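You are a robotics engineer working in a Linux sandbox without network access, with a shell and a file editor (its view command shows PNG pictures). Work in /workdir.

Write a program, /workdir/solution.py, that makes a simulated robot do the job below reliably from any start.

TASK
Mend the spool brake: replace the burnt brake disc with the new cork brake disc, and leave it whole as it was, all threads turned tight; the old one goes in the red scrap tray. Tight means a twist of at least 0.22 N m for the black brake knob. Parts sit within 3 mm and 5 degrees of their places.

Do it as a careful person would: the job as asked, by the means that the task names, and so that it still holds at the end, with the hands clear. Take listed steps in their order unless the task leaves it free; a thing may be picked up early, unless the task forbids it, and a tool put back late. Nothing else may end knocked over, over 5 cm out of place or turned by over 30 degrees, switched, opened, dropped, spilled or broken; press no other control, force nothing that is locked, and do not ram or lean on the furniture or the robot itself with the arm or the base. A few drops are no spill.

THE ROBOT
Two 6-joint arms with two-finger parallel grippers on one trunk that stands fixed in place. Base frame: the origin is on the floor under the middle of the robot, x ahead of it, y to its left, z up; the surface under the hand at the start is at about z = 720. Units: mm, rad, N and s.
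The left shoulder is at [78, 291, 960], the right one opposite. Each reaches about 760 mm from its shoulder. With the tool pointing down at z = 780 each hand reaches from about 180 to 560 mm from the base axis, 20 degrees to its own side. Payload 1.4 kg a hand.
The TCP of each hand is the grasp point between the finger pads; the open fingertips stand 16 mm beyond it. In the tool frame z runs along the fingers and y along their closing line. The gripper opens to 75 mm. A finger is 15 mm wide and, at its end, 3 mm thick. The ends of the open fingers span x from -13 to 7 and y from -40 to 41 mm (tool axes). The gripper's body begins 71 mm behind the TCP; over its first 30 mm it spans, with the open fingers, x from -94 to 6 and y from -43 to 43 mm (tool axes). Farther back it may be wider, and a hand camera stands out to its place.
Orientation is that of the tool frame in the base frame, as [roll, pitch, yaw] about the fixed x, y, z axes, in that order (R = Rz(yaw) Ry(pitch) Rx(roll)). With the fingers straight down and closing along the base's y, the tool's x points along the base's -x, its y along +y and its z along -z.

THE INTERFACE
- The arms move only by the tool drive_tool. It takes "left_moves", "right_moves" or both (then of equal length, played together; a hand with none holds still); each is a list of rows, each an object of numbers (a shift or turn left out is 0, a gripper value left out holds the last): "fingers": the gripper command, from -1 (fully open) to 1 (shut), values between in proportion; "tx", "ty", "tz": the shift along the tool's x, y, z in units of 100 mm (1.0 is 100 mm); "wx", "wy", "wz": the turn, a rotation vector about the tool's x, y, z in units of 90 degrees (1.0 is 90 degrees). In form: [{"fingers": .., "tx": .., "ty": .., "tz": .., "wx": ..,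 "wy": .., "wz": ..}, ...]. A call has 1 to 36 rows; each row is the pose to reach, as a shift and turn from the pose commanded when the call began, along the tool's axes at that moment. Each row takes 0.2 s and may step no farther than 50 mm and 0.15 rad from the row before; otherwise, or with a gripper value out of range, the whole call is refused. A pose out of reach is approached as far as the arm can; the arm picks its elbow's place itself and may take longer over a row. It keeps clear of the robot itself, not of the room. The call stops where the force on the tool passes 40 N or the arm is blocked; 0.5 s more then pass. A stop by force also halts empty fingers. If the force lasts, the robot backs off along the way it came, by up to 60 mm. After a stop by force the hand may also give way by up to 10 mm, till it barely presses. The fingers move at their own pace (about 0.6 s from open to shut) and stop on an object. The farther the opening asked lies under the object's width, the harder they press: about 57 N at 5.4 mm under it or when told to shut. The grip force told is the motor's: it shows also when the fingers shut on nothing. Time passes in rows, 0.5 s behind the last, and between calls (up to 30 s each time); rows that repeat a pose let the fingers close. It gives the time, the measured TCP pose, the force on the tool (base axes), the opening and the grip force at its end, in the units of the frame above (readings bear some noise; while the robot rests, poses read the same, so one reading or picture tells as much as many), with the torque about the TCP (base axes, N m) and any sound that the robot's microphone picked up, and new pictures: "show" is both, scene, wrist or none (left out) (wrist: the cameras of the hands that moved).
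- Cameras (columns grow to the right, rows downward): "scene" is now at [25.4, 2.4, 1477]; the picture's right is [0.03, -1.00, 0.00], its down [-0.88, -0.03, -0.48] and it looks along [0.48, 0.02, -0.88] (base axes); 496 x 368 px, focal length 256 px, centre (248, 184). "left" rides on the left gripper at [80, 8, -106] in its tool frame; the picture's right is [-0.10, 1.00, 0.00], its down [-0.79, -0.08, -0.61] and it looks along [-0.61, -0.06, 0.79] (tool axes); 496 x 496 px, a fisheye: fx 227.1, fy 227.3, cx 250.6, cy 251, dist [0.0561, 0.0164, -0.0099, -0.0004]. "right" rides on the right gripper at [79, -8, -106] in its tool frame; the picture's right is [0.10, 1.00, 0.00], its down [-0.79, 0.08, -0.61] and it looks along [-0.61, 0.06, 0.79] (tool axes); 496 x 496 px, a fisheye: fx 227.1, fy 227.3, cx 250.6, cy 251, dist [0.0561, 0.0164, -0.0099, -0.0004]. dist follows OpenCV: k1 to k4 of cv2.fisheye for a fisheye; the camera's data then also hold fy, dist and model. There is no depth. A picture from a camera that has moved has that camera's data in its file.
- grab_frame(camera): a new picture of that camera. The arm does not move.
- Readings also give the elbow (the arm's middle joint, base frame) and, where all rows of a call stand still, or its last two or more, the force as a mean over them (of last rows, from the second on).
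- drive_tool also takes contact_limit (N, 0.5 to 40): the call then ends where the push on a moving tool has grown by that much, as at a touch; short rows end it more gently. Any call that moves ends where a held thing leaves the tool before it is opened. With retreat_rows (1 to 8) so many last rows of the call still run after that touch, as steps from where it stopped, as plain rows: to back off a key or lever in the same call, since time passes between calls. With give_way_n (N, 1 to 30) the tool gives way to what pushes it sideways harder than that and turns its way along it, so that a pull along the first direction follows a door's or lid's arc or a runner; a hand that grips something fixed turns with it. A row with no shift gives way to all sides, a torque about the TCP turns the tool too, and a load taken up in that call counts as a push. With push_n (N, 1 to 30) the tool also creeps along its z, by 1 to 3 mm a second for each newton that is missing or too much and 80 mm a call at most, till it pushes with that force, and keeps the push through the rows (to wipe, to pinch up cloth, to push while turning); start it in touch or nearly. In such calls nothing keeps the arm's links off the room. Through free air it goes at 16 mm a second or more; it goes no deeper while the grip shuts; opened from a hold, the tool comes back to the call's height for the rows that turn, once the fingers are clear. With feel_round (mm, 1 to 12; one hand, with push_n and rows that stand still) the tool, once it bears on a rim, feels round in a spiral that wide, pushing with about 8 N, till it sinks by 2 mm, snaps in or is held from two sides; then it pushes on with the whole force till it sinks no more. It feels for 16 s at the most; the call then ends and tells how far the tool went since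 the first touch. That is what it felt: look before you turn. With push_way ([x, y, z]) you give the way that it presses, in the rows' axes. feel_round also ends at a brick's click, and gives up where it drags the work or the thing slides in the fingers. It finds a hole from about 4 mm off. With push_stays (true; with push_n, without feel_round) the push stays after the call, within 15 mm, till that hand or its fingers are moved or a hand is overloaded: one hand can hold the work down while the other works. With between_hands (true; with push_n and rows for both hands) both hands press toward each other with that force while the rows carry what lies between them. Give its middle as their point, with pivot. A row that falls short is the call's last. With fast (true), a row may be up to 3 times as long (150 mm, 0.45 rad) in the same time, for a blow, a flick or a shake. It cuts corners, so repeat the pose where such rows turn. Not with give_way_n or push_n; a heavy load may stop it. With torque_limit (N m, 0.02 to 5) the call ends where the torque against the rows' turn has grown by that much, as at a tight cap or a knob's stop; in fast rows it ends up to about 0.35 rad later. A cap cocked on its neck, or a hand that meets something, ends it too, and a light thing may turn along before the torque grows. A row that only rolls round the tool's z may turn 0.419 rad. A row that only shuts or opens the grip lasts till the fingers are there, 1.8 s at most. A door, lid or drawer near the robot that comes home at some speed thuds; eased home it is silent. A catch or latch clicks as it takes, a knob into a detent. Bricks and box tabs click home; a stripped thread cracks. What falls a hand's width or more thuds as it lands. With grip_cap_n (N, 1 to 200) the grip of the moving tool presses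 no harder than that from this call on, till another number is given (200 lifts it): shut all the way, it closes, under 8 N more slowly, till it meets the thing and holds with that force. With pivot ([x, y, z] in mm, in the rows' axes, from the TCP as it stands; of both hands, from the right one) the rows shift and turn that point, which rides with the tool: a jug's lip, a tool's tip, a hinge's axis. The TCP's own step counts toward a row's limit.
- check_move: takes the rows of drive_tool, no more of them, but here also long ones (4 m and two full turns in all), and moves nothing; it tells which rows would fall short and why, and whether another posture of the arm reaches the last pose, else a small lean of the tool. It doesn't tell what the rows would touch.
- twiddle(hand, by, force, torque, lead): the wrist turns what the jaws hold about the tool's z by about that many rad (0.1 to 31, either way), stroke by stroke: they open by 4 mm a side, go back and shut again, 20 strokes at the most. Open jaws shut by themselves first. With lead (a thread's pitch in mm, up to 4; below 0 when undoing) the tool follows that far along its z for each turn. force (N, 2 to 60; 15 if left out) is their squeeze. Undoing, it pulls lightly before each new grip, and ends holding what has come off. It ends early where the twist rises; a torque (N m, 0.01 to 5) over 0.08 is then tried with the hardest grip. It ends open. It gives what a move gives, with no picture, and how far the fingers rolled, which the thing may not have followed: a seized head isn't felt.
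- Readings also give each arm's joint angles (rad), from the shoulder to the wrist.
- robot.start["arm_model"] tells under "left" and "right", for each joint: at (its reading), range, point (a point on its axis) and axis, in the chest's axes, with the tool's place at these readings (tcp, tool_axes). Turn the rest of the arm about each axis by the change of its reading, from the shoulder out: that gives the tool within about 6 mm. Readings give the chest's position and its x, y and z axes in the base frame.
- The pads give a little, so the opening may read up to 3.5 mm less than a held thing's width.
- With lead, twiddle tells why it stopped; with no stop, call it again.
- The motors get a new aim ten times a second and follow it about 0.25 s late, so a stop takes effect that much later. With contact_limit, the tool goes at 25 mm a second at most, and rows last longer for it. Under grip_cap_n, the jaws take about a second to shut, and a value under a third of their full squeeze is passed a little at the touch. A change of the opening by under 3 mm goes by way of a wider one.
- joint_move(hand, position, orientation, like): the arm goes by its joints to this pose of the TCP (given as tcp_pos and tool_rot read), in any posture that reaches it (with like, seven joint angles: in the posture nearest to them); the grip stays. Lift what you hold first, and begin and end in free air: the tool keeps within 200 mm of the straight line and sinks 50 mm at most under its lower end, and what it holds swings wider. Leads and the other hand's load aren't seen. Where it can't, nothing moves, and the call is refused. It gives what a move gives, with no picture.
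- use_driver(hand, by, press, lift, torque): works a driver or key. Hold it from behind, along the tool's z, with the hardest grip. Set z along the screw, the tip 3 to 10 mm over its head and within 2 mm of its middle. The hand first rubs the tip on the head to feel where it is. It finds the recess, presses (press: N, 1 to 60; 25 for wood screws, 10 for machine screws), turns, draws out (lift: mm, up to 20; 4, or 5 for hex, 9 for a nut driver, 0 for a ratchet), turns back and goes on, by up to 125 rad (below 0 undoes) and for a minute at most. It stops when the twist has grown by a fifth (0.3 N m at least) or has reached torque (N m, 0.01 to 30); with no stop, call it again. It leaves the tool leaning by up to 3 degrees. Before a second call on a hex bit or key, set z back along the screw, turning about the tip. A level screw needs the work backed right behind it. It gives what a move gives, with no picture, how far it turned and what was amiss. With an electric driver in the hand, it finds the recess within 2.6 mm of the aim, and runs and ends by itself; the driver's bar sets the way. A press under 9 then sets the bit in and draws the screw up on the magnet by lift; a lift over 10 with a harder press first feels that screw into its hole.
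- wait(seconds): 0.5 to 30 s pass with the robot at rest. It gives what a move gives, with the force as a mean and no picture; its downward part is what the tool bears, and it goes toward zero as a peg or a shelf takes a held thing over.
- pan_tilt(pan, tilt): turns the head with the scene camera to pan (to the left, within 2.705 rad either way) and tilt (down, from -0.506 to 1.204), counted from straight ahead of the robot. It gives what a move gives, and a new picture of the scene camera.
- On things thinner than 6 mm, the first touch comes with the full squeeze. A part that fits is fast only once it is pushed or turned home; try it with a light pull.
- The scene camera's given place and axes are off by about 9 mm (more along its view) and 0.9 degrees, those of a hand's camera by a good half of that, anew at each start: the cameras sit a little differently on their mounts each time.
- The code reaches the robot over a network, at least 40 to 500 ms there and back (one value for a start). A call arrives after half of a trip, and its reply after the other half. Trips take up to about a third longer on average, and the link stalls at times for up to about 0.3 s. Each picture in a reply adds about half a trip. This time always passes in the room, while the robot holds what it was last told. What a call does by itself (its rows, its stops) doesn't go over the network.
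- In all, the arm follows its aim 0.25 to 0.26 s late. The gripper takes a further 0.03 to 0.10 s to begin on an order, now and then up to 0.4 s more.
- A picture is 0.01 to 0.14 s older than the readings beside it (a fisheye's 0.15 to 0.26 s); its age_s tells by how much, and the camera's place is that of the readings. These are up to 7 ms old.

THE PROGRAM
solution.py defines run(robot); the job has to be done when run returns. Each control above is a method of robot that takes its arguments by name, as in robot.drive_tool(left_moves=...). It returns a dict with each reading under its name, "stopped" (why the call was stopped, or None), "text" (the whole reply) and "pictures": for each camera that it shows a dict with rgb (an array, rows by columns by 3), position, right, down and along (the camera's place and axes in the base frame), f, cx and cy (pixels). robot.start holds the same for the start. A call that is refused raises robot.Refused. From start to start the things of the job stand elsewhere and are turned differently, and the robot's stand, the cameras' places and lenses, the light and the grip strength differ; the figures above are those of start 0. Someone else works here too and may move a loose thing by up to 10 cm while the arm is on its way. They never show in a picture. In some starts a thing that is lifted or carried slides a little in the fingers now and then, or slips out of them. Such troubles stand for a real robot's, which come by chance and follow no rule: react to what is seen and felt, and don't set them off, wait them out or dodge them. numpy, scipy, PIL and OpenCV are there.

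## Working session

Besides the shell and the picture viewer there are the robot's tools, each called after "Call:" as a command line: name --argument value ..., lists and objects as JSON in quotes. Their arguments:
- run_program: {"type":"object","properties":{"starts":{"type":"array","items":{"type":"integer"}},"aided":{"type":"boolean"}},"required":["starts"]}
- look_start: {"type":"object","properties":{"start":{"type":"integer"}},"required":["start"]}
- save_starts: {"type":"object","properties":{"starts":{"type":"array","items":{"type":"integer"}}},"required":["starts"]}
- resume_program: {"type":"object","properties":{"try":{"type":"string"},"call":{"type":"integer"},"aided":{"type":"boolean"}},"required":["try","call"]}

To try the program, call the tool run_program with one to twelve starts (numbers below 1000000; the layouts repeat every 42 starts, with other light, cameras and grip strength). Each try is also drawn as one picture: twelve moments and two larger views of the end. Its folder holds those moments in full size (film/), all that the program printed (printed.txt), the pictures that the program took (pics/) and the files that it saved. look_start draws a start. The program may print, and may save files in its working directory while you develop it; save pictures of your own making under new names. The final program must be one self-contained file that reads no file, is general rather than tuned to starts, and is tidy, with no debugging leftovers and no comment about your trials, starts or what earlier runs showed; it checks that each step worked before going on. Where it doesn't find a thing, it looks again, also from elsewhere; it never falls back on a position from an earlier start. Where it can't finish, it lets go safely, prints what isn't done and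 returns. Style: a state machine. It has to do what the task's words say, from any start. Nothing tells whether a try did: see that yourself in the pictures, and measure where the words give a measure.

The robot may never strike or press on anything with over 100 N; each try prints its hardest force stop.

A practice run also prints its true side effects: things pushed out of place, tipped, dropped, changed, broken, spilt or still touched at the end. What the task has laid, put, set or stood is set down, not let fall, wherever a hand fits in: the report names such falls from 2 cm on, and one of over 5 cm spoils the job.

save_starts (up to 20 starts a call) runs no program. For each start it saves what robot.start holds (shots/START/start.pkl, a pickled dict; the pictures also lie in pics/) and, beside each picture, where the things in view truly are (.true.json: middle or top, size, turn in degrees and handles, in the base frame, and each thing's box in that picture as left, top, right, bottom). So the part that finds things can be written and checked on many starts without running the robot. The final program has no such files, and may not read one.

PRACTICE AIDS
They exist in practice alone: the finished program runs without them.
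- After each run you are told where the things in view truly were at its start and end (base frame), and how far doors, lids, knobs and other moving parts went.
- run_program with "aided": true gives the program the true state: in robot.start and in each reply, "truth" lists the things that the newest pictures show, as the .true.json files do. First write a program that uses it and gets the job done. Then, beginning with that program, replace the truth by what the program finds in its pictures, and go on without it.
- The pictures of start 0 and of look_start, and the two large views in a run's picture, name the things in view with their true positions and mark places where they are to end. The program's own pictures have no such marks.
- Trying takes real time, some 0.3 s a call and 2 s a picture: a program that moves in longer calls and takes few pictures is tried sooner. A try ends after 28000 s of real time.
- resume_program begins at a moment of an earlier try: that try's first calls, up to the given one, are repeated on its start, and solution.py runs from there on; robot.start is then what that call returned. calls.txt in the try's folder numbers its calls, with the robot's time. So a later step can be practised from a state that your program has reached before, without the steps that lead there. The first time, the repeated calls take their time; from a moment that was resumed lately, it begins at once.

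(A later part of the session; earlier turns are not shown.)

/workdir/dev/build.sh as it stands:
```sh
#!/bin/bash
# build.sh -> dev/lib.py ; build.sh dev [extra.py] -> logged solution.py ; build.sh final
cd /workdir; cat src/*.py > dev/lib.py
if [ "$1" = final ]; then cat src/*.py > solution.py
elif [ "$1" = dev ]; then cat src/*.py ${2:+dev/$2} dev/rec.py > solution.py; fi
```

```bash
cd /workdir && cat src/90_job.py; cat dev/rec.py; ls dev runs
```

```text
# ---------------------------------------------------------------- the job, as a state machine

HEAD_POSES = [(0.0, 1.08), (0.0, 0.95), (0.2, 1.15), (-0.2, 1.15)]
MOST_VISITS = 10


class Job(Threader):
    """Each state is a method; what is known of the parts decides which comes next."""

    def __init__(self, robot):
        super().__init__(robot)
        self.surveyed = self.tight = False
        self.trouble = None
        self.visits = Counter()

    def next_state(self):
        bench = self.bench
        if self.trouble is not None:
            return self.recover
        if not self.surveyed:
            return self.survey
        if self.load is None and any(part.missing for part in bench.parts):
            return self.search
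        if bench.burnt.base is not bench.tray:
            if bench.knob.base is bench.stand:
                return self.unscrew_knob
            if not bench.is_parked(bench.knob):
                return self.park_knob
            if not bench.is_parked(bench.bush):
                return self.park_bush
            if not bench.is_parked(bench.hub):
                return self.park_hub
            return self.scrap_burnt_disc
        if bench.cork.base is not bench.stand:
            return self.fit_cork_disc
        if bench.hub.base is not bench.stand:
            return self.fit_hub
        if bench.bush.base is not bench.stand:
            return self.fit_bush
        if bench.knob.base is not bench.stand:
            return self.fit_knob
        if not self.tight:
            return self.tighten_knob
        return None if self.hand is None else self.rest

    def work(self):
        """Goes from state to state till the job is done or one of them has failed too often."""
        last = None
        while (state := self.next_state()) is not None:
            self.visits[state.__name__] += 1
            if self.visits[state.__name__] > MOST_VISITS * (4 if state == self.recover else 1):
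                self.give_up(last)
                return
            try:
                state()
            except Trouble as trouble:
                self.trouble = last = trouble

    # ------------------------------------------------------------ finding things

    def survey(self):
        bench = self.bench
        for hand in self.hands:
            hand.go(hand.rest_pose(), step=45)
        pan, tilt = HEAD_POSES[(self.visits["survey"] - 1) % len(HEAD_POSES)]
        view = View(self.robot.pan_tilt(pan=pan, tilt=tilt)["pictures"]["scene"])
        view.hide(view.pixels(np.array([[x, y, PLATFORM_TOP] for x in (0, PLATFORM_FRONT)
                                        for y in (-PLATFORM_SIDE, PLATFORM_SIDE)])))
        bench.survey(view)
        for part in (bench.burnt, bench.hub, bench.bush, bench.knob):
            part.put(bench.stand, bench.seat(part))
        bench.cork.put(None, bench.board.frame)
        bench.cork.lose()
        self.surveyed = True

    def locate(self, part, view, middle):
        """Whether a view shows the missing part, on the spindle or near a point."""
        bench = self.bench
        squares = [(np.r_[middle[:2], TABLE + height], 190) for height in (4, 20)]
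        if np.linalg.norm(bench.stand.frame[:2, 3] - middle[:2]) < 120 and self.finds_stand(view):
            if self.is_on_stand(part, view):
                part.put(bench.stand, bench.seat(part))
                return True
            squares += [(bench.stand.frame[:3, 3] + height * UP, 30) for height in (40, 60, 80)]
        for square in squares:
            frame = self.spot_part(view, part, *square)
            if frame is not None:
                inside = part is bench.burnt and bench.tray.beyond(frame[:3, 3]) < -20
                part.put(bench.tray if inside else None, frame)
                return True
        return False

    def search(self):
        part = next(part for part in self.bench.parts if part.missing)
        last, *ring = around(part.frame[:3, 3])
        for point in [last, self.bench.stand.frame[:3, 3]] + ring:
            hand = min(self.hands, key=lambda one: one.distance(point) - 120 * (one is self.hand))
            self.employ(hand)
            if self.locate(part, self.travel(hand, hand.lookout(point), opening=OPEN), point):
                return
        raise Trouble(f"the {part.name} is not to be found")

    # ------------------------------------------------------------ the steps of the repair

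    def unscrew_knob(self):
        self.unscrew()

    def park_knob(self):
        self.bring(self.bench.knob, None)

    def park_bush(self):
        self.bring(self.bench.bush, None)

    def park_hub(self):
        self.bring(self.bench.hub, None)

    def scrap_burnt_disc(self):
        self.bring(self.bench.burnt, self.bench.tray)

    def fit_cork_disc(self):
        self.bring(self.bench.cork, self.bench.stand)

    def fit_hub(self):
        self.bring(self.bench.hub, self.bench.stand)

    def fit_bush(self):
        self.bring(self.bench.bush, self.bench.stand)

    def fit_knob(self):
        self.bring(self.bench.knob, self.bench.stand, self.start_thread)

    def tighten_knob(self):
        self.tight = self.tighten()

    # ------------------------------------------------------------ when a step fails

    def comes_free(self):
        """Pulls lightly upward; tells whether the hand rises, and slackens if not."""
        hand, before = self.hand, self.hand.frame[2, 3]
        while hand.frame[2, 3] < before + 10:
            if hand.aim[2, 3] > hand.frame[2, 3] + 18:
                hand.go(hand.frame, step=8)
                return False
            hand.go(raised(hand.aim, 8), step=8)
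        return True

    def recover(self):
        """Lets go of what is not properly held, and draws the hand back."""
        hand, part = self.hand, self.load
        self.trouble = None
        if hand is None:
            return
        if part is not None:
            if self.grips(part) and self.comes_free():
                return
            part.lose()
        hand.go(opening=OPEN)
        hand.go(raised(hand.aim, np.clip(TABLE + 140 - hand.aim[2, 3], 0, 100)), step=15)

    def give_up(self, trouble):
        """Sets down what is held, takes the hand away and tells what is left to do."""
        bench = self.bench
        for _ in range(4):
            try:
                self.recover()
                if self.load is not None:
                    self.bring(self.load, None)
                self.rest()
                break
            except Trouble:
                continue
        steps = [("scrapping the burnt disc", bench.burnt.base is bench.tray)]
        steps += [(f"fitting the {part.name}", steps[0][1] and part.base is bench.stand)
                  for part in (bench.cork, bench.hub, bench.bush, bench.knob)]
        steps.append(("tightening the knob", self.tight))
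        undone = ", ".join(name for name, done in steps if not done)
        print(f"Gave up ({trouble}). Not done: {undone or 'taking the hand away'}")


def run(robot):
    Job(robot).work()


import pickle,traceback,time
np.set_printoptions(precision=1,suppress=True,linewidth=200)
LOG=[]; TRUTH={}; JOB=[]
def _pack(r):
    r=dict(r); r['pictures']={k:dict(p,rgb=cv2.imencode('.png',np.asarray(p['rgb']))[1]) for k,p in (r.get('pictures') or {}).items()}; return r
class Rec:
    def __init__(s,robot):
        s._r=robot; s.start=robot.start; s.Refused=robot.Refused; s._t(robot.start); LOG.append(dict(call='start',kw={},r=_pack(robot.start)))
    def _t(s,r):
        for t in r.get('truth') or []: TRUTH[t['name']]=t
    def __getattr__(s,n):
        def f(**kw):
            r=getattr(s._r,n)(**kw); s._t(r); LOG.append(dict(call=n,kw=kw,r=_pack(r)))
            if r.get('stopped'): note('   stopped:',r['stopped'][:150])
            for l in r['text'].split('\n'):
                if not l.startswith(('left_','right_','chest','head','clock','right joints','left joints','stopped','stops so','truth')) and l.strip(): note('   text:',l[:200])
            return r
        return f
_f=open('out.txt','w'); _p=print
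def note(*a): _p('%3d %4d'%(len(LOG)-1,LOG[-1]['r'].get('clock',0)),*a,file=_f,flush=True)
def print(*a): note('PRINT',*a); _p(*a)
NAMES={'knob':'black brake knob','bush':'red spring bush','hub':'grey spool hub','burnt disc':'burnt brake disc','cork disc':'new cork brake disc'}
def trs(part):
    t=TRUTH.get(NAMES[part.name]); s=TRUTH.get('orange spindle stand')
    if not t or not s: return ''
    return 'TRUE %s t%s y%d'%([int(round(x)) for x in np.array(t['centre'])-[s['centre'][0],s['centre'][1],720+part.height/2]],t.get('tilt'),t['yaw'])
def rel(part): return part.frame[:3,3]-JOB[0].bench.stand.frame[:3,3]
Hand.force=property(lambda s:np.array(s.reply[s.side+"_ft_force"]))
_view=Hand.view
def _v(self):
    v=_view(self); b=JOB[0].bench
    LOG[-1].update(side=self.side,frame=v.frame.copy(),mount=self.mount.copy(),width=self.width,stand=b.stand.frame.copy(),parts={p.name:p.frame for p in b.parts if p.local is not None}); return v
Hand.view=_v
def _wrap(cls,name,after):
    f=getattr(cls,name)
    def g(self,*a,**k):
        r=f(self,*a,**k); after(self,r,*a,**k); return r
    setattr(cls,name,g)
_fit=fit_part; Q=[0]
def fit_part(*a,**k):
    r=_fit(*a,**k); Q[0]=r[1]; return r
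_wrap(Job,'__init__',lambda s,r,robot:JOB.append(s))
def _lean(hold): return round(np.arcsin(inverse(hold)[0,2])/DEG,1)
_wrap(Handler,'approach',lambda s,r,p,*a:note(' route',p.name,r.hand.side,'lean',_lean(r.hold),'cost %.0f'%r.cost,'veer %d'%((r.take.yaw-r.hand.bearing(r.take.frame))/DEG),'to',r.give.frame[:2,3],'off',r.hand.offset,turn_vector(r.hand.tilt)/DEG,'mount',r.hand.calibrated))
_wrap(Handler,'home_in',lambda s,r,*a:note('  home miss',r,'F',s.hand.force,'lag',s.hand.aim[:3,3]-s.hand.frame[:3,3]))
_wrap(Handler,'sight_load',lambda s,r,*a:note('   load',s.load.name,'q%.2f'%Q[0],'w',s.hand.width,s.load.local[:3,3],_lean(s.load.local),'at',rel(s.load),trs(s.load)))
_wrap(Handler,'sight_part',lambda s,r,p,*a:None if p.base is not None else note('   part',p.name,'q%.2f'%Q[0],rel(p),'slant %.1f'%(slant(p.frame)/DEG),trs(p)))
_wrap(Handler,'is_seated',lambda s,r,p,*a:note('  seated',p.name,r,'q%.2f'%Q[0],trs(p)))
_wrap(Handler,'let_go',lambda s,r,p,*a:note('  let go',p.name,trs(p)))
_ns=Job.next_state
def _next(self):
    st=_ns(self)
    if self.trouble is not None: note('TROUBLE',self.trouble)
    elif st is not None:
        note('STATE',st.__name__)
        r=self.robot; self.robot=None; ov=[h.open_views for h in self.hands]; rp=[h.reply for h in self.hands]
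        for h in self.hands: h.robot=None; h.open_views=[]; h.reply=None
        b=self.bench; SNAP[len(LOG)-1]=_dump(self)
        self.robot=r
        for h,o,q in zip(self.hands,ov,rp): h.robot=r; h.open_views=o; h.reply=q
    return st
SNAP={}
def _dump(job):
    b=job.bench; name=lambda o:None if o is None else getattr(o,'side',None) or [k for k,v in vars(b).items() if v is o][0]
    return dict(hands=[{k:np.copy(getattr(h,k)) for k in ('command','offset','tilt','corrected','mount','told_mount','calibrated')} for h in job.hands],
        hand=name(job.hand),slabs=[None if s.frame is None else s.frame.copy() for s in (b.stand,b.tray,b.board)],parts=[(name(p.base),None if p.local is None else p.local.copy(),p.missing) for p in b.parts],
        bare=None if b.bare is None else np.packbits(b.bare),clutter=None if b.clutter is None else np.packbits(b.clutter))
Job.next_state=_next
_wrap(Handler,'lower',lambda s,r,p,y:note('  lower',p.name,rel(p),'F',s.hand.force,trs(p)))
_wrap(Handler,'finds_tray',lambda s,r,v:note('  tray',r,s.bench.tray.frame[:2,3]))
_wrap(Strokes,'lifts',lambda s,r,st,h:note('  lifts',r,'F',s.hand.force) if r or h>80 else None)
_wrap(Threader,'wrenches',lambda s,r:note('  wrench',r,s.hand.moment*100))
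_run=run
def run(robot):
    try: _run(Rec(robot))
    except Exception: note(traceback.format_exc()); raise
    finally: note('END'); pickle.dump(SNAP,open('snap.pkl','wb')); pickle.dump(LOG,open('log.pkl','wb'))
dev:
a1.py
a10.py
a11.py
a12.py
a13.py
a14.py
a15.py
a16.py
a17.py
a18.py
a19.py
a2.py
a20.py
a21.py
a22.py
a23.py
a24.py
a3.py
a4.py
a5.py
a6.py
a7.py
a8.py
a9.py
b1.py
b2.py
b3.py
b4.py
b5.py
b6.py
b7.py
b8.py
base.py
build.sh
c1.py
c2.py
c3.py
c4.py
c5.py
c6.py
cal0.pkl
d1.py
d10.py
d11.py
d12.py
d13.py
d14.py
d15.py
d16.py
d17.py
d18.py
d2.py
d3.py
d4.py
d5.py
d6.py
d7.py
d8.py
d9.py
e1.py
e2.py
e3.py
e4.py
e5.py
e6.py
f1.py
f2.py
f3.py
f4.py
f5.py
f6.py
kin.py
lay.py
lib.py
m.png
m1.png
m2.png
mont.py
oldlib.py
out.sh
ov.sh
parts.py
r0.py
rec.py
sh.py
solution_023.py
src_014
src_023
tidy.py
vis.py
x_centre.py
x_reach.py

runs:
004_start0
005_start0
006_start0
007_start0
008_start0
009_start9
010_start12
011_start12
012_start44
012_start45
012_start50
012_start51
012_start56
012_start57
012_start59
012_start64
012_start75
012_start77
013_start42
013_start51
013_start64
013_start75
014_start42
014_start51
014_start64
014_start75
015_start42
015_start50
015_start64
015_start75
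016_start0
017_start84
017_start85
017_start86
017_start87
017_start88
017_start89
017_start90
017_start91
018_start85
019_start100
019_start101
019_start85
019_start87
019_start92
019_start93
019_start94
019_start95
019_start96
019_start97
019_start98
019_start99
020_start102
020_start103
020_start104
020_start105
020_start106
020_start107
020_start108
020_start109
020_start110
020_start111
020_start112
020_start113
021_start114
021_start115
021_start116
021_start117
021_start118
021_start119
021_start120
021_start121
021_start122
021_start123
021_start124
021_start125
022_start115
022_start121
022_start123
023_start1000
023_start1007
023_start1014
023_start1021
023_start1028
023_start1035
023_start1043
023_start1050
023_start1057
023_start1064
023_start1071
023_start1078
024_start1035
```

```bash
cd /workdir && cat src/40_parts.py src/45_table.py
```

```text
# ---------------------------------------------------------------- the round parts

PAD = np.array([1.5, 0.0, 13.0])
LOBES = 8
SPOKES = np.array([heading(angle) for angle in np.arange(64) * np.pi / 32])


class Part:
    """A stack of cylinders (radius, bottom, top), and what is known of its whereabouts."""

    def __init__(self, name, cylinders, colour, seat, width, low, crease=None, wave=0.0):
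        self.name, self.cylinders, self.colour = name, cylinders, colour
        self.seat = seat        # height of its underside over the table when fitted
        self.width = width      # where the fingers hold it
        self.low = low          # height of the fingertips over its underside
        self.crease = crease    # height at which its bright top gives way to its darker wall
        self.wave = wave        # how far the lobes of its top cylinder stand out
        self.radius, _, self.brim = max(cylinders)
        self.height = cylinders[-1][2]
        self.base, self.local = None, None
        self.missing = True

    @property
    def frame(self):
        """Pose of the middle of its underside."""
        return self.local if self.base is None else self.base.frame @ self.local

    def put(self, base, frame):
        """Notes where it is, and what it goes with: the stand, the tray, a hand or None."""
        self.base, self.missing = base, False
        self.local = frame if base is None else inverse(base.frame) @ frame

    def lose(self):
        """Notes that it has to be looked for, starting from where it last was."""
        self.put(None, levelled(self.frame, TABLE))
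        self.missing = True

    @property
    def squeeze(self):
        """An opening that holds it with full force, yet catches nothing else if it slips out."""
        return self.width - 11

    def hold(self, lean):
        """Its best pose in a hand that leans so far."""
        axes = tool_axes(0, lean)
        pad_height = ((PAD - hand_points(0)[:2]) @ axes[2]).max()
        return inverse(pose((self.low + pad_height) * UP - axes @ PAD, axes))

    def wall(self, cylinder, points):
        """The cylinder's radius in the direction of these points."""
        wave = self.wave if cylinder is self.cylinders[-1] else 0.0
        return cylinder[0] + wave * np.cos(LOBES * np.arctan2(points[..., 1], points[..., 0]))

    def covers(self, eye, points):
        """Whether the part lies on the lines of sight through these points of its frame."""
        rays = (points - eye) / (points - eye)[:, 2:]
        hit = np.zeros(len(points), bool)
        for cylinder in self.cylinders:
            passing = eye + (np.linspace(*cylinder[1:], 13)[:, None, None] - eye[2]) * rays
            hit |= (np.linalg.norm(passing[..., :2], axis=-1) < self.wall(cylinder, passing)).any(0)
        return hit

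    def rims(self):
        """Points on the cylinders' rims, and the outward direction at each."""
        rings = np.array([self.wall(cylinder, SPOKES)[:, None] * SPOKES + height * UP
                          for cylinder in self.cylinders for height in cylinder[1:]])
        along = np.roll(rings, -1, 1) - np.roll(rings, 1, 1)
        return rings.reshape(-1, 3), unit(np.cross(along, UP)).reshape(-1, 3)

    def face(self):
        """Points on its widest face."""
        return (self.radius - 5) * SPOKES + self.brim * UP

    def outline(self, eye):
        """The edge points that show from a point of the part's frame.

        With them come their outward directions, and which of them lie on the crease."""
        points, outward = self.rims()
        shown = ~self.covers(eye, points + 0.3 * outward)
        crease = np.zeros(len(points), bool)
        if self.crease is not None:
            sight = unit(eye - points)
            crease = ~shown & (points[:, 2] == self.height) & ((outward * sight).sum(1) > 0.25)
            points[crease, 2] = self.crease
        shown |= crease
        return points[shown], outward[shown], crease[shown]

    def contrast(self, view):
        """An image in which the part's edges stand out."""
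        return view.redless() if self.colour is is_red else ndimage.grey_opening(view.bright, 5)

    def shows(self, view, pixels):
        """Whether nothing stands in front of the part at these pixels."""
        return view.shows(pixels)

    def hide(self, view):
        """Marks what the part covers in a picture."""
        for points in self.rims()[0].reshape(len(self.cylinders), -1, 3):
            view.hide(view.pixels(carry(self.frame, points)))


class CorkDisc(Part):
    """It has nearly the colour of the peg board, so its hole and every kind of edge are used."""

    def outline(self, eye):
        points, outward, crease = super().outline(eye)
        spokes = SPOKES[::2]
        return (np.vstack([points, 9 * spokes + self.height * UP]), np.vstack([outward, -spokes]),
                np.r_[crease, np.zeros(len(spokes), bool)])

    def contrast(self, view):
        red, green, blue = 100 * np.log(view.rgb + 8).transpose(2, 0, 1)
        return np.array([red, 2 * (green - red), blue - red])

    def shows(self, view, pixels):
        grey = np.uint8(is_dark(view.rgb / view.white) & (view.rgb[..., 2] > 0.7 * view.bright))
        solid = cv2.dilate(cv2.erode(grey, np.ones((21, 21))), np.ones((25, 25)))
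        return view.shows(pixels) & (view.sample(solid, pixels, order=0) == 0)


def grasp(frame, yaw, hold):
    """The hand's pose that goes with a part's pose and hold, seen from a heading."""
    tilt = turn(unit(np.cross(UP, frame[:3, 2])) * slant(frame))
    return pose(frame[:3, 3], tilt @ turn(yaw * UP)) @ inverse(hold)


def placed(frame, change):
    """A part's pose after a shift and a tilt, and then a spin about its axis."""
    return frame @ nudge(np.r_[change[:5], 0]) @ pose(axes=turn(change[5] * UP))


def fit_outline(view, part, guess, spin, spread, reaches):
    """The best change to a guessed pose (camera frame), and the share of edges that then fit."""
    image = part.contrast(view)
    shade = -100 * np.log(view.bright + 8)
    change, spread = np.r_[np.zeros(5), spin], np.r_[spread, 1 if part.wave else 1e-3]
    for reach in reaches:
        seen = placed(guess, change)
        points, outward, crease = part.outline(inverse(seen)[:3, 3])
        axes = seen[:3, :3].T
        along = np.cross(UP, outward)
        pixels, normals = view.normals(carry(seen, points), along @ axes, outward @ axes)
        spots, good = view.edges(image, pixels, normals, reach, 3)
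        spots[crease], good[crease] = view.edges(shade, pixels[crease], normals[crease], reach, 3)
        shown = part.shows(view, np.array([pixels + 2 * normals, pixels - 2 * normals])).all(0)
        good &= shown

        def misfit(values):
            pixels = view.project(carry(placed(guess, values), points))
            return ((pixels - spots) * normals).sum(1)[good]

        change = robust_fit(misfit, change, spread, max(0.8, reach / 5))
    fitting = np.sum(1 / (1 + (misfit(change) / 1.3) ** 4))
    return change, fitting / max(shown.sum(), 0.5 * len(points))


def fit_part(view, part, frame, spread, reaches=(10, 6, 3, 3)):
    """A part's pose, and how well the picture bears it out (0 to 1).

    Spread is how far the guess may be off along the part's axes and about the two level ones."""
    guess = inverse(view.frame) @ frame
    spins = np.array([0, -1, 1] if part.wave else [0]) * 2 * np.pi / (3 * LOBES)
    change, fitting = max((fit_outline(view, part, guess, spin, spread, reaches) for spin in spins),
                          key=lambda fit: fit[1])
    frame = placed(frame, np.r_[change[:5], 0])
    face = view.pixels(carry(frame, part.face()))
    shown = part.shows(view, face)
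    coloured = np.sum(part.colour(view.colours(face)) & shown) / max(shown.sum(), 16)
    return frame, fitting * min(1.0, 1.5 * coloured)


def part_candidates(view, part, middle, half, count=4):
    """Likely places of a part that stands upright within a square, at the height of its middle."""
    plan = Plan(view, middle, half + part.radius, middle[2] + part.brim, 2.0)
    smooth = ndimage.gaussian_filter(plan.rgb, (0.8, 0.8, 0))
    slope_x, slope_y = np.gradient(np.log(smooth + 0.1), axis=(0, 1))
    inside = ndimage.binary_erosion(plan.seen, iterations=2)
    coloured = plan.mask(part.colour).astype(float)
    rim, face = 0.0, 0.0
    for angle in np.arange(24) * np.pi / 12:
        cos, sin = np.cos(angle), np.sin(angle)
        across = np.linalg.norm(slope_x * cos + slope_y * sin, axis=-1)
        along = np.linalg.norm(slope_y * cos - slope_x * sin, axis=-1)
        edge = np.clip((across - 2 * along) / 0.08, 0, 1) * inside
        spoke = np.array([cos, sin]) / plan.cell
        rim = rim + np.roll(edge, np.int32(np.round(-spoke * part.radius)), (0, 1))
        face = face + np.roll(coloured, np.int32(np.round(-spoke * (part.radius - 5))), (0, 1))
    score = ndimage.gaussian_filter(rim * face, 0.7)
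    score[np.abs(plan.points[..., :2] - middle[:2]).max(-1) > half] = 0
    peaks = (score == ndimage.maximum_filter(score, 9)) & (score > 50)
    return plan.points[peaks][np.argsort(-score[peaks])[:count]] - part.brim * UP


# ---------------------------------------------------------------- the table and what is on it

MIDDLE = np.array([450.0, 0.0, TABLE])
CLUTTER_HEIGHT = 70.0


class Slab:
    """A flat, rectangular thing of one colour: the stand's plate, the tray or the peg board."""

    def __init__(self, name, half, face, height, colour, hollow=0.0):
        self.name, self.half, self.colour = name, np.array(half), colour
        self.face = face        # height of the surface on which a part would lie
        self.height = height
        self.hollow = hollow    # radius within which other things cover it
        self.frame = None

    def beyond(self, points, frame=None):
        """How far points lie outside its outline."""
        local = carry(inverse(self.frame if frame is None else frame), points)
        return (np.abs(local[..., :2]) - self.half).max(-1)

    def hide(self, view):
        edge = np.linspace(-1, 1, 5)
        box = np.array([[x, y, z] for x in edge for y in edge for z in (0, 1)])
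        view.hide(view.pixels(carry(self.frame, box * np.r_[self.half + 8, self.height])))

    def fills(self, view, frame):
        """Whether what a view shows within its outline at this pose has its colour."""
        plan = Plan(view, frame[:3, 3], np.linalg.norm(self.half), TABLE + self.height, 4.0)
        inside = (self.beyond(plan.points, frame) < -4) & plan.seen
        return np.sum(plan.mask(self.colour) & inside) > 0.85 * inside.sum()

    def find(self, view, middle, half, level=15.0):
        """Its likeliest pose within a square, or None; its outline shows at about that level."""
        cell, span = 4.0, np.linalg.norm(self.half) + 16
        plan = Plan(view, middle, half + span, TABLE + level, cell)
        coloured = np.float32(plan.mask(self.colour))
        votes = coloured - plan.mask(is_pale)
        steps = cell * np.arange(-int(span / cell), int(span / cell) + 1)
        offsets = np.stack(np.meshgrid(steps, steps, [0], indexing="ij"), -1)[:, :, 0]
        clear = np.linalg.norm(offsets, axis=-1) >= self.hollow
        best, found = 0.42, None
        for yaw in np.arange(0, 90 if self.half[0] == self.half[1] else 180, 5) * DEG:
            beyond = self.beyond(offsets, pose(axes=turn(yaw * UP)))
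            inner, outer = (beyond < 0) & (beyond > -25) & clear, (beyond >= 0) & (beyond < 16)
            score = (cv2.filter2D(votes, -1, np.float32(inner / inner.sum()), borderType=0)
                     - cv2.filter2D(coloured, -1, np.float32(outer / outer.sum()), borderType=0))
            score[np.abs(plan.points[..., :2] - middle[:2]).max(-1) > half] = 0
            if score.max() > best:
                best = score.max()
                x, y, _ = plan.points.reshape(-1, 3)[score.argmax()]
                found = pose([x, y, TABLE], turn(yaw * UP))
        return found


def bare_table(plan, stand):
    """The even, pale surface that joins on to the stand."""
    shade = np.log(ndimage.gaussian_filter(plan.rgb, (1, 1, 0)) + 0.05)
    slope = np.abs(np.gradient(shade, plan.cell, axis=(0, 1)))
    even = np.hypot(*slope).max(-1) < 0.005
    regions, _ = ndimage.label(ndimage.binary_opening(even & plan.mask(is_pale), iterations=2))
    joined = np.unique(regions[(stand.beyond(plan.points) < 45) & (regions > 0)])
    bare = np.isin(regions, joined)
    return ndimage.binary_dilation(bare, iterations=2, mask=plan.mask(is_pale))


class Bench:
    """What is known of the table and of the things on it."""

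    def __init__(self):
        self.stand = Slab("stand", (PLATE_HALF, PLATE_HALF), PLATE_HEIGHT, 15, is_orange, 50)
        self.tray = Slab("scrap tray", (65, 80), 4, 30, is_red)
        self.board = Slab("peg board", (85, 135), 12, 30, is_wood)
        self.knob = Part("knob", [(14.3, 0.3, 12), (21, 11.8, 23.5)], is_dark, 72, 42, 6, 23.5, 1.0)
        self.bush = Part("bush", [(16, 0, 12)], is_red, 60, 32, 3.5)
        self.hub = Part("hub", [(45.7, 0, 4), (25, 4, 36)], is_dark, 24, 49, 12)
        self.burnt = Part("burnt disc", [(28.15, 0, 6)], is_dark, 18, 56, -3.5)
        self.cork = CorkDisc("cork disc", [(28, 0, 6)], is_cork, 18, 56, -3.5, 5.8)
        self.parts = [self.knob, self.bush, self.hub, self.burnt, self.cork]
        self.plan = self.bare = self.clutter = None

    @property
    def slabs(self):
        return [slab for slab in (self.stand, self.tray, self.board) if slab.frame is not None]

    def survey(self, view):
        """Charts the table from a picture of the head's camera."""
        for slab in (self.stand, self.tray, self.board):
            slab.frame = slab.find(view, MIDDLE, 450)
            if slab.frame is None:
                raise Trouble(f"the {slab.name} is not in sight")
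        seen = fit_stand(view, self.stand.frame, (3, 2, 2))
        if seen is not None:
            self.stand.frame[:3, :3] = levelled(view.frame @ seen, TABLE)[:3, :3]
        self.plan = Plan(view, MIDDLE, 560, TABLE, 4.0)
        self.bare = bare_table(self.plan, self.stand)
        self.clutter = self.plan.seen & ~self.plan.mask(is_pale)
        for slab in self.slabs:
            self.clutter &= slab.beyond(self.plan.points) > 24

    def seat(self, part):
        return raised(self.stand.frame, part.seat)

    def on_axis(self, frame):
        return np.linalg.norm(frame[:2, 3] - self.stand.frame[:2, 3]) < 5

    def is_parked(self, part):
        return part.base is None and self.stand.beyond(part.frame[:3, 3]) > 0

    def apart(self, point):
        """How far each cell of the chart lies from a point, seen from above."""
        return np.linalg.norm(self.plan.points[..., :2] - point[:2], axis=-1)

    def others(self, part):
        """The parts whose places are known, but for this one."""
        return [other for other in self.parts if other is not part and not other.missing]

    def may_lie(self, part, point):
        """Whether what looks like the part there is neither a picture of it nor another part."""
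        if any(other.colour is part.colour and other.radius > part.radius - 10
               and np.linalg.norm(point[:2] - other.frame[:2, 3]) < other.radius
               for other in self.others(part)):
            return False
        return (any(slab.beyond(point) < 40 for slab in self.slabs)
                or self.bare[self.apart(point) < 35].any())

    def heights(self, part):
        """The top of everything but this part, widened a little."""
        heights = np.where(self.clutter, TABLE + CLUTTER_HEIGHT, TABLE)
        for slab in self.slabs:
            heights[slab.beyond(self.plan.points) < 0] = TABLE + slab.height
        heights[self.tray.beyond(self.plan.points) < -6] = TABLE + self.tray.face
        heights[self.apart(self.stand.frame[:3, 3]) < 8] = TABLE + SPINDLE_TOP
        for other in self.others(part):
            apart = self.apart(other.frame[:3, 3])
            for radius, _, top in other.cylinders:
                heights = np.maximum(heights, (apart < radius) * (other.frame[2, 3] + top))
        return ndimage.maximum_filter(heights, 5)

    def depths(self, heights, points):
        """How deep points lie under these heights."""
        cells = np.round((points[:, :2] - self.plan.points[0, 0, :2]) / self.plan.cell)
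        return heights[tuple(np.int32(cells).clip(0, len(heights) - 1).T)] - points[:, 2]

    def spots(self, part, kept=()):
        """Places on the bare table with room for a part, each with its cost.

        Places (part, pose) that are kept for others cost much."""
        free = self.bare.copy()
        for slab in self.slabs:
            free &= slab.beyond(self.plan.points) > 6
        for other in self.others(part):
            free &= self.apart(other.frame[:3, 3]) > other.radius + 12
        spare = ndimage.distance_transform_edt(free) * self.plan.cell - 0.6 * part.radius - 19
        cost = 0.04 * self.apart(self.stand.frame[:3, 3]) + 0.6 * np.maximum(16 - spare, 0)
        for other, frame in kept:
            cost[self.apart(frame[:3, 3]) < other.radius + part.radius + 30] += 40
        cost[spare < 0] = np.inf
        spots = []
        while len(spots) < 20 and cost.min() < np.inf:
            point = self.plan.points.reshape(-1, 3)[cost.argmin()]
            spots.append((cost.min(), pose(point)))
            cost[self.apart(point) < 30] = np.inf
        return spots

    def is_free(self, view, point, part):
        """Whether a close view shows bare table there; if not, the place is struck off."""
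        for thing in self.slabs + self.others(part):
            thing.hide(view)
        plan = Plan(view, point, part.radius, TABLE, 3.0)
        inside = np.linalg.norm(plan.points - point, axis=-1) < part.radius
        tinted = plan.mask(lambda rgb: rgb.min(-1) < 0.7 * rgb.max(-1))
        if np.sum(tinted & inside) < 12:
            return True
        self.bare &= self.apart(point) > part.radius
        return False
```

```bash
cd /workdir && dev/build.sh dev && cat dev/ov.sh && ls runs/023_start1035 runs/024_start1035 && du -sh runs && df -h /workdir | tail -1
```

```text
#!/bin/bash
for d in /workdir/runs/$1*; do echo "== ${d##*/} $(grep -c . $d/calls.txt)"; grep -h "TROUBLE\|stopped\|wrench\|seated.*False\|text:\|PRINT\|Error" $d/out.txt | grep -v "torque grew\|TROUBLE stopped" | cut -c1-140 | awk '!s[substr($0,10,50)]++' | head -${2:-8}; done
runs/023_start1035:
calls.txt
film
film.png
pics
printed.txt
solution.py

runs/024_start1035:
calls.txt
film
film.png
log.pkl
out.txt
pics
printed.txt
snap.pkl
solution.py
4.3G	runs
/dev/vda        252G  6.0G   76G   8% /
```

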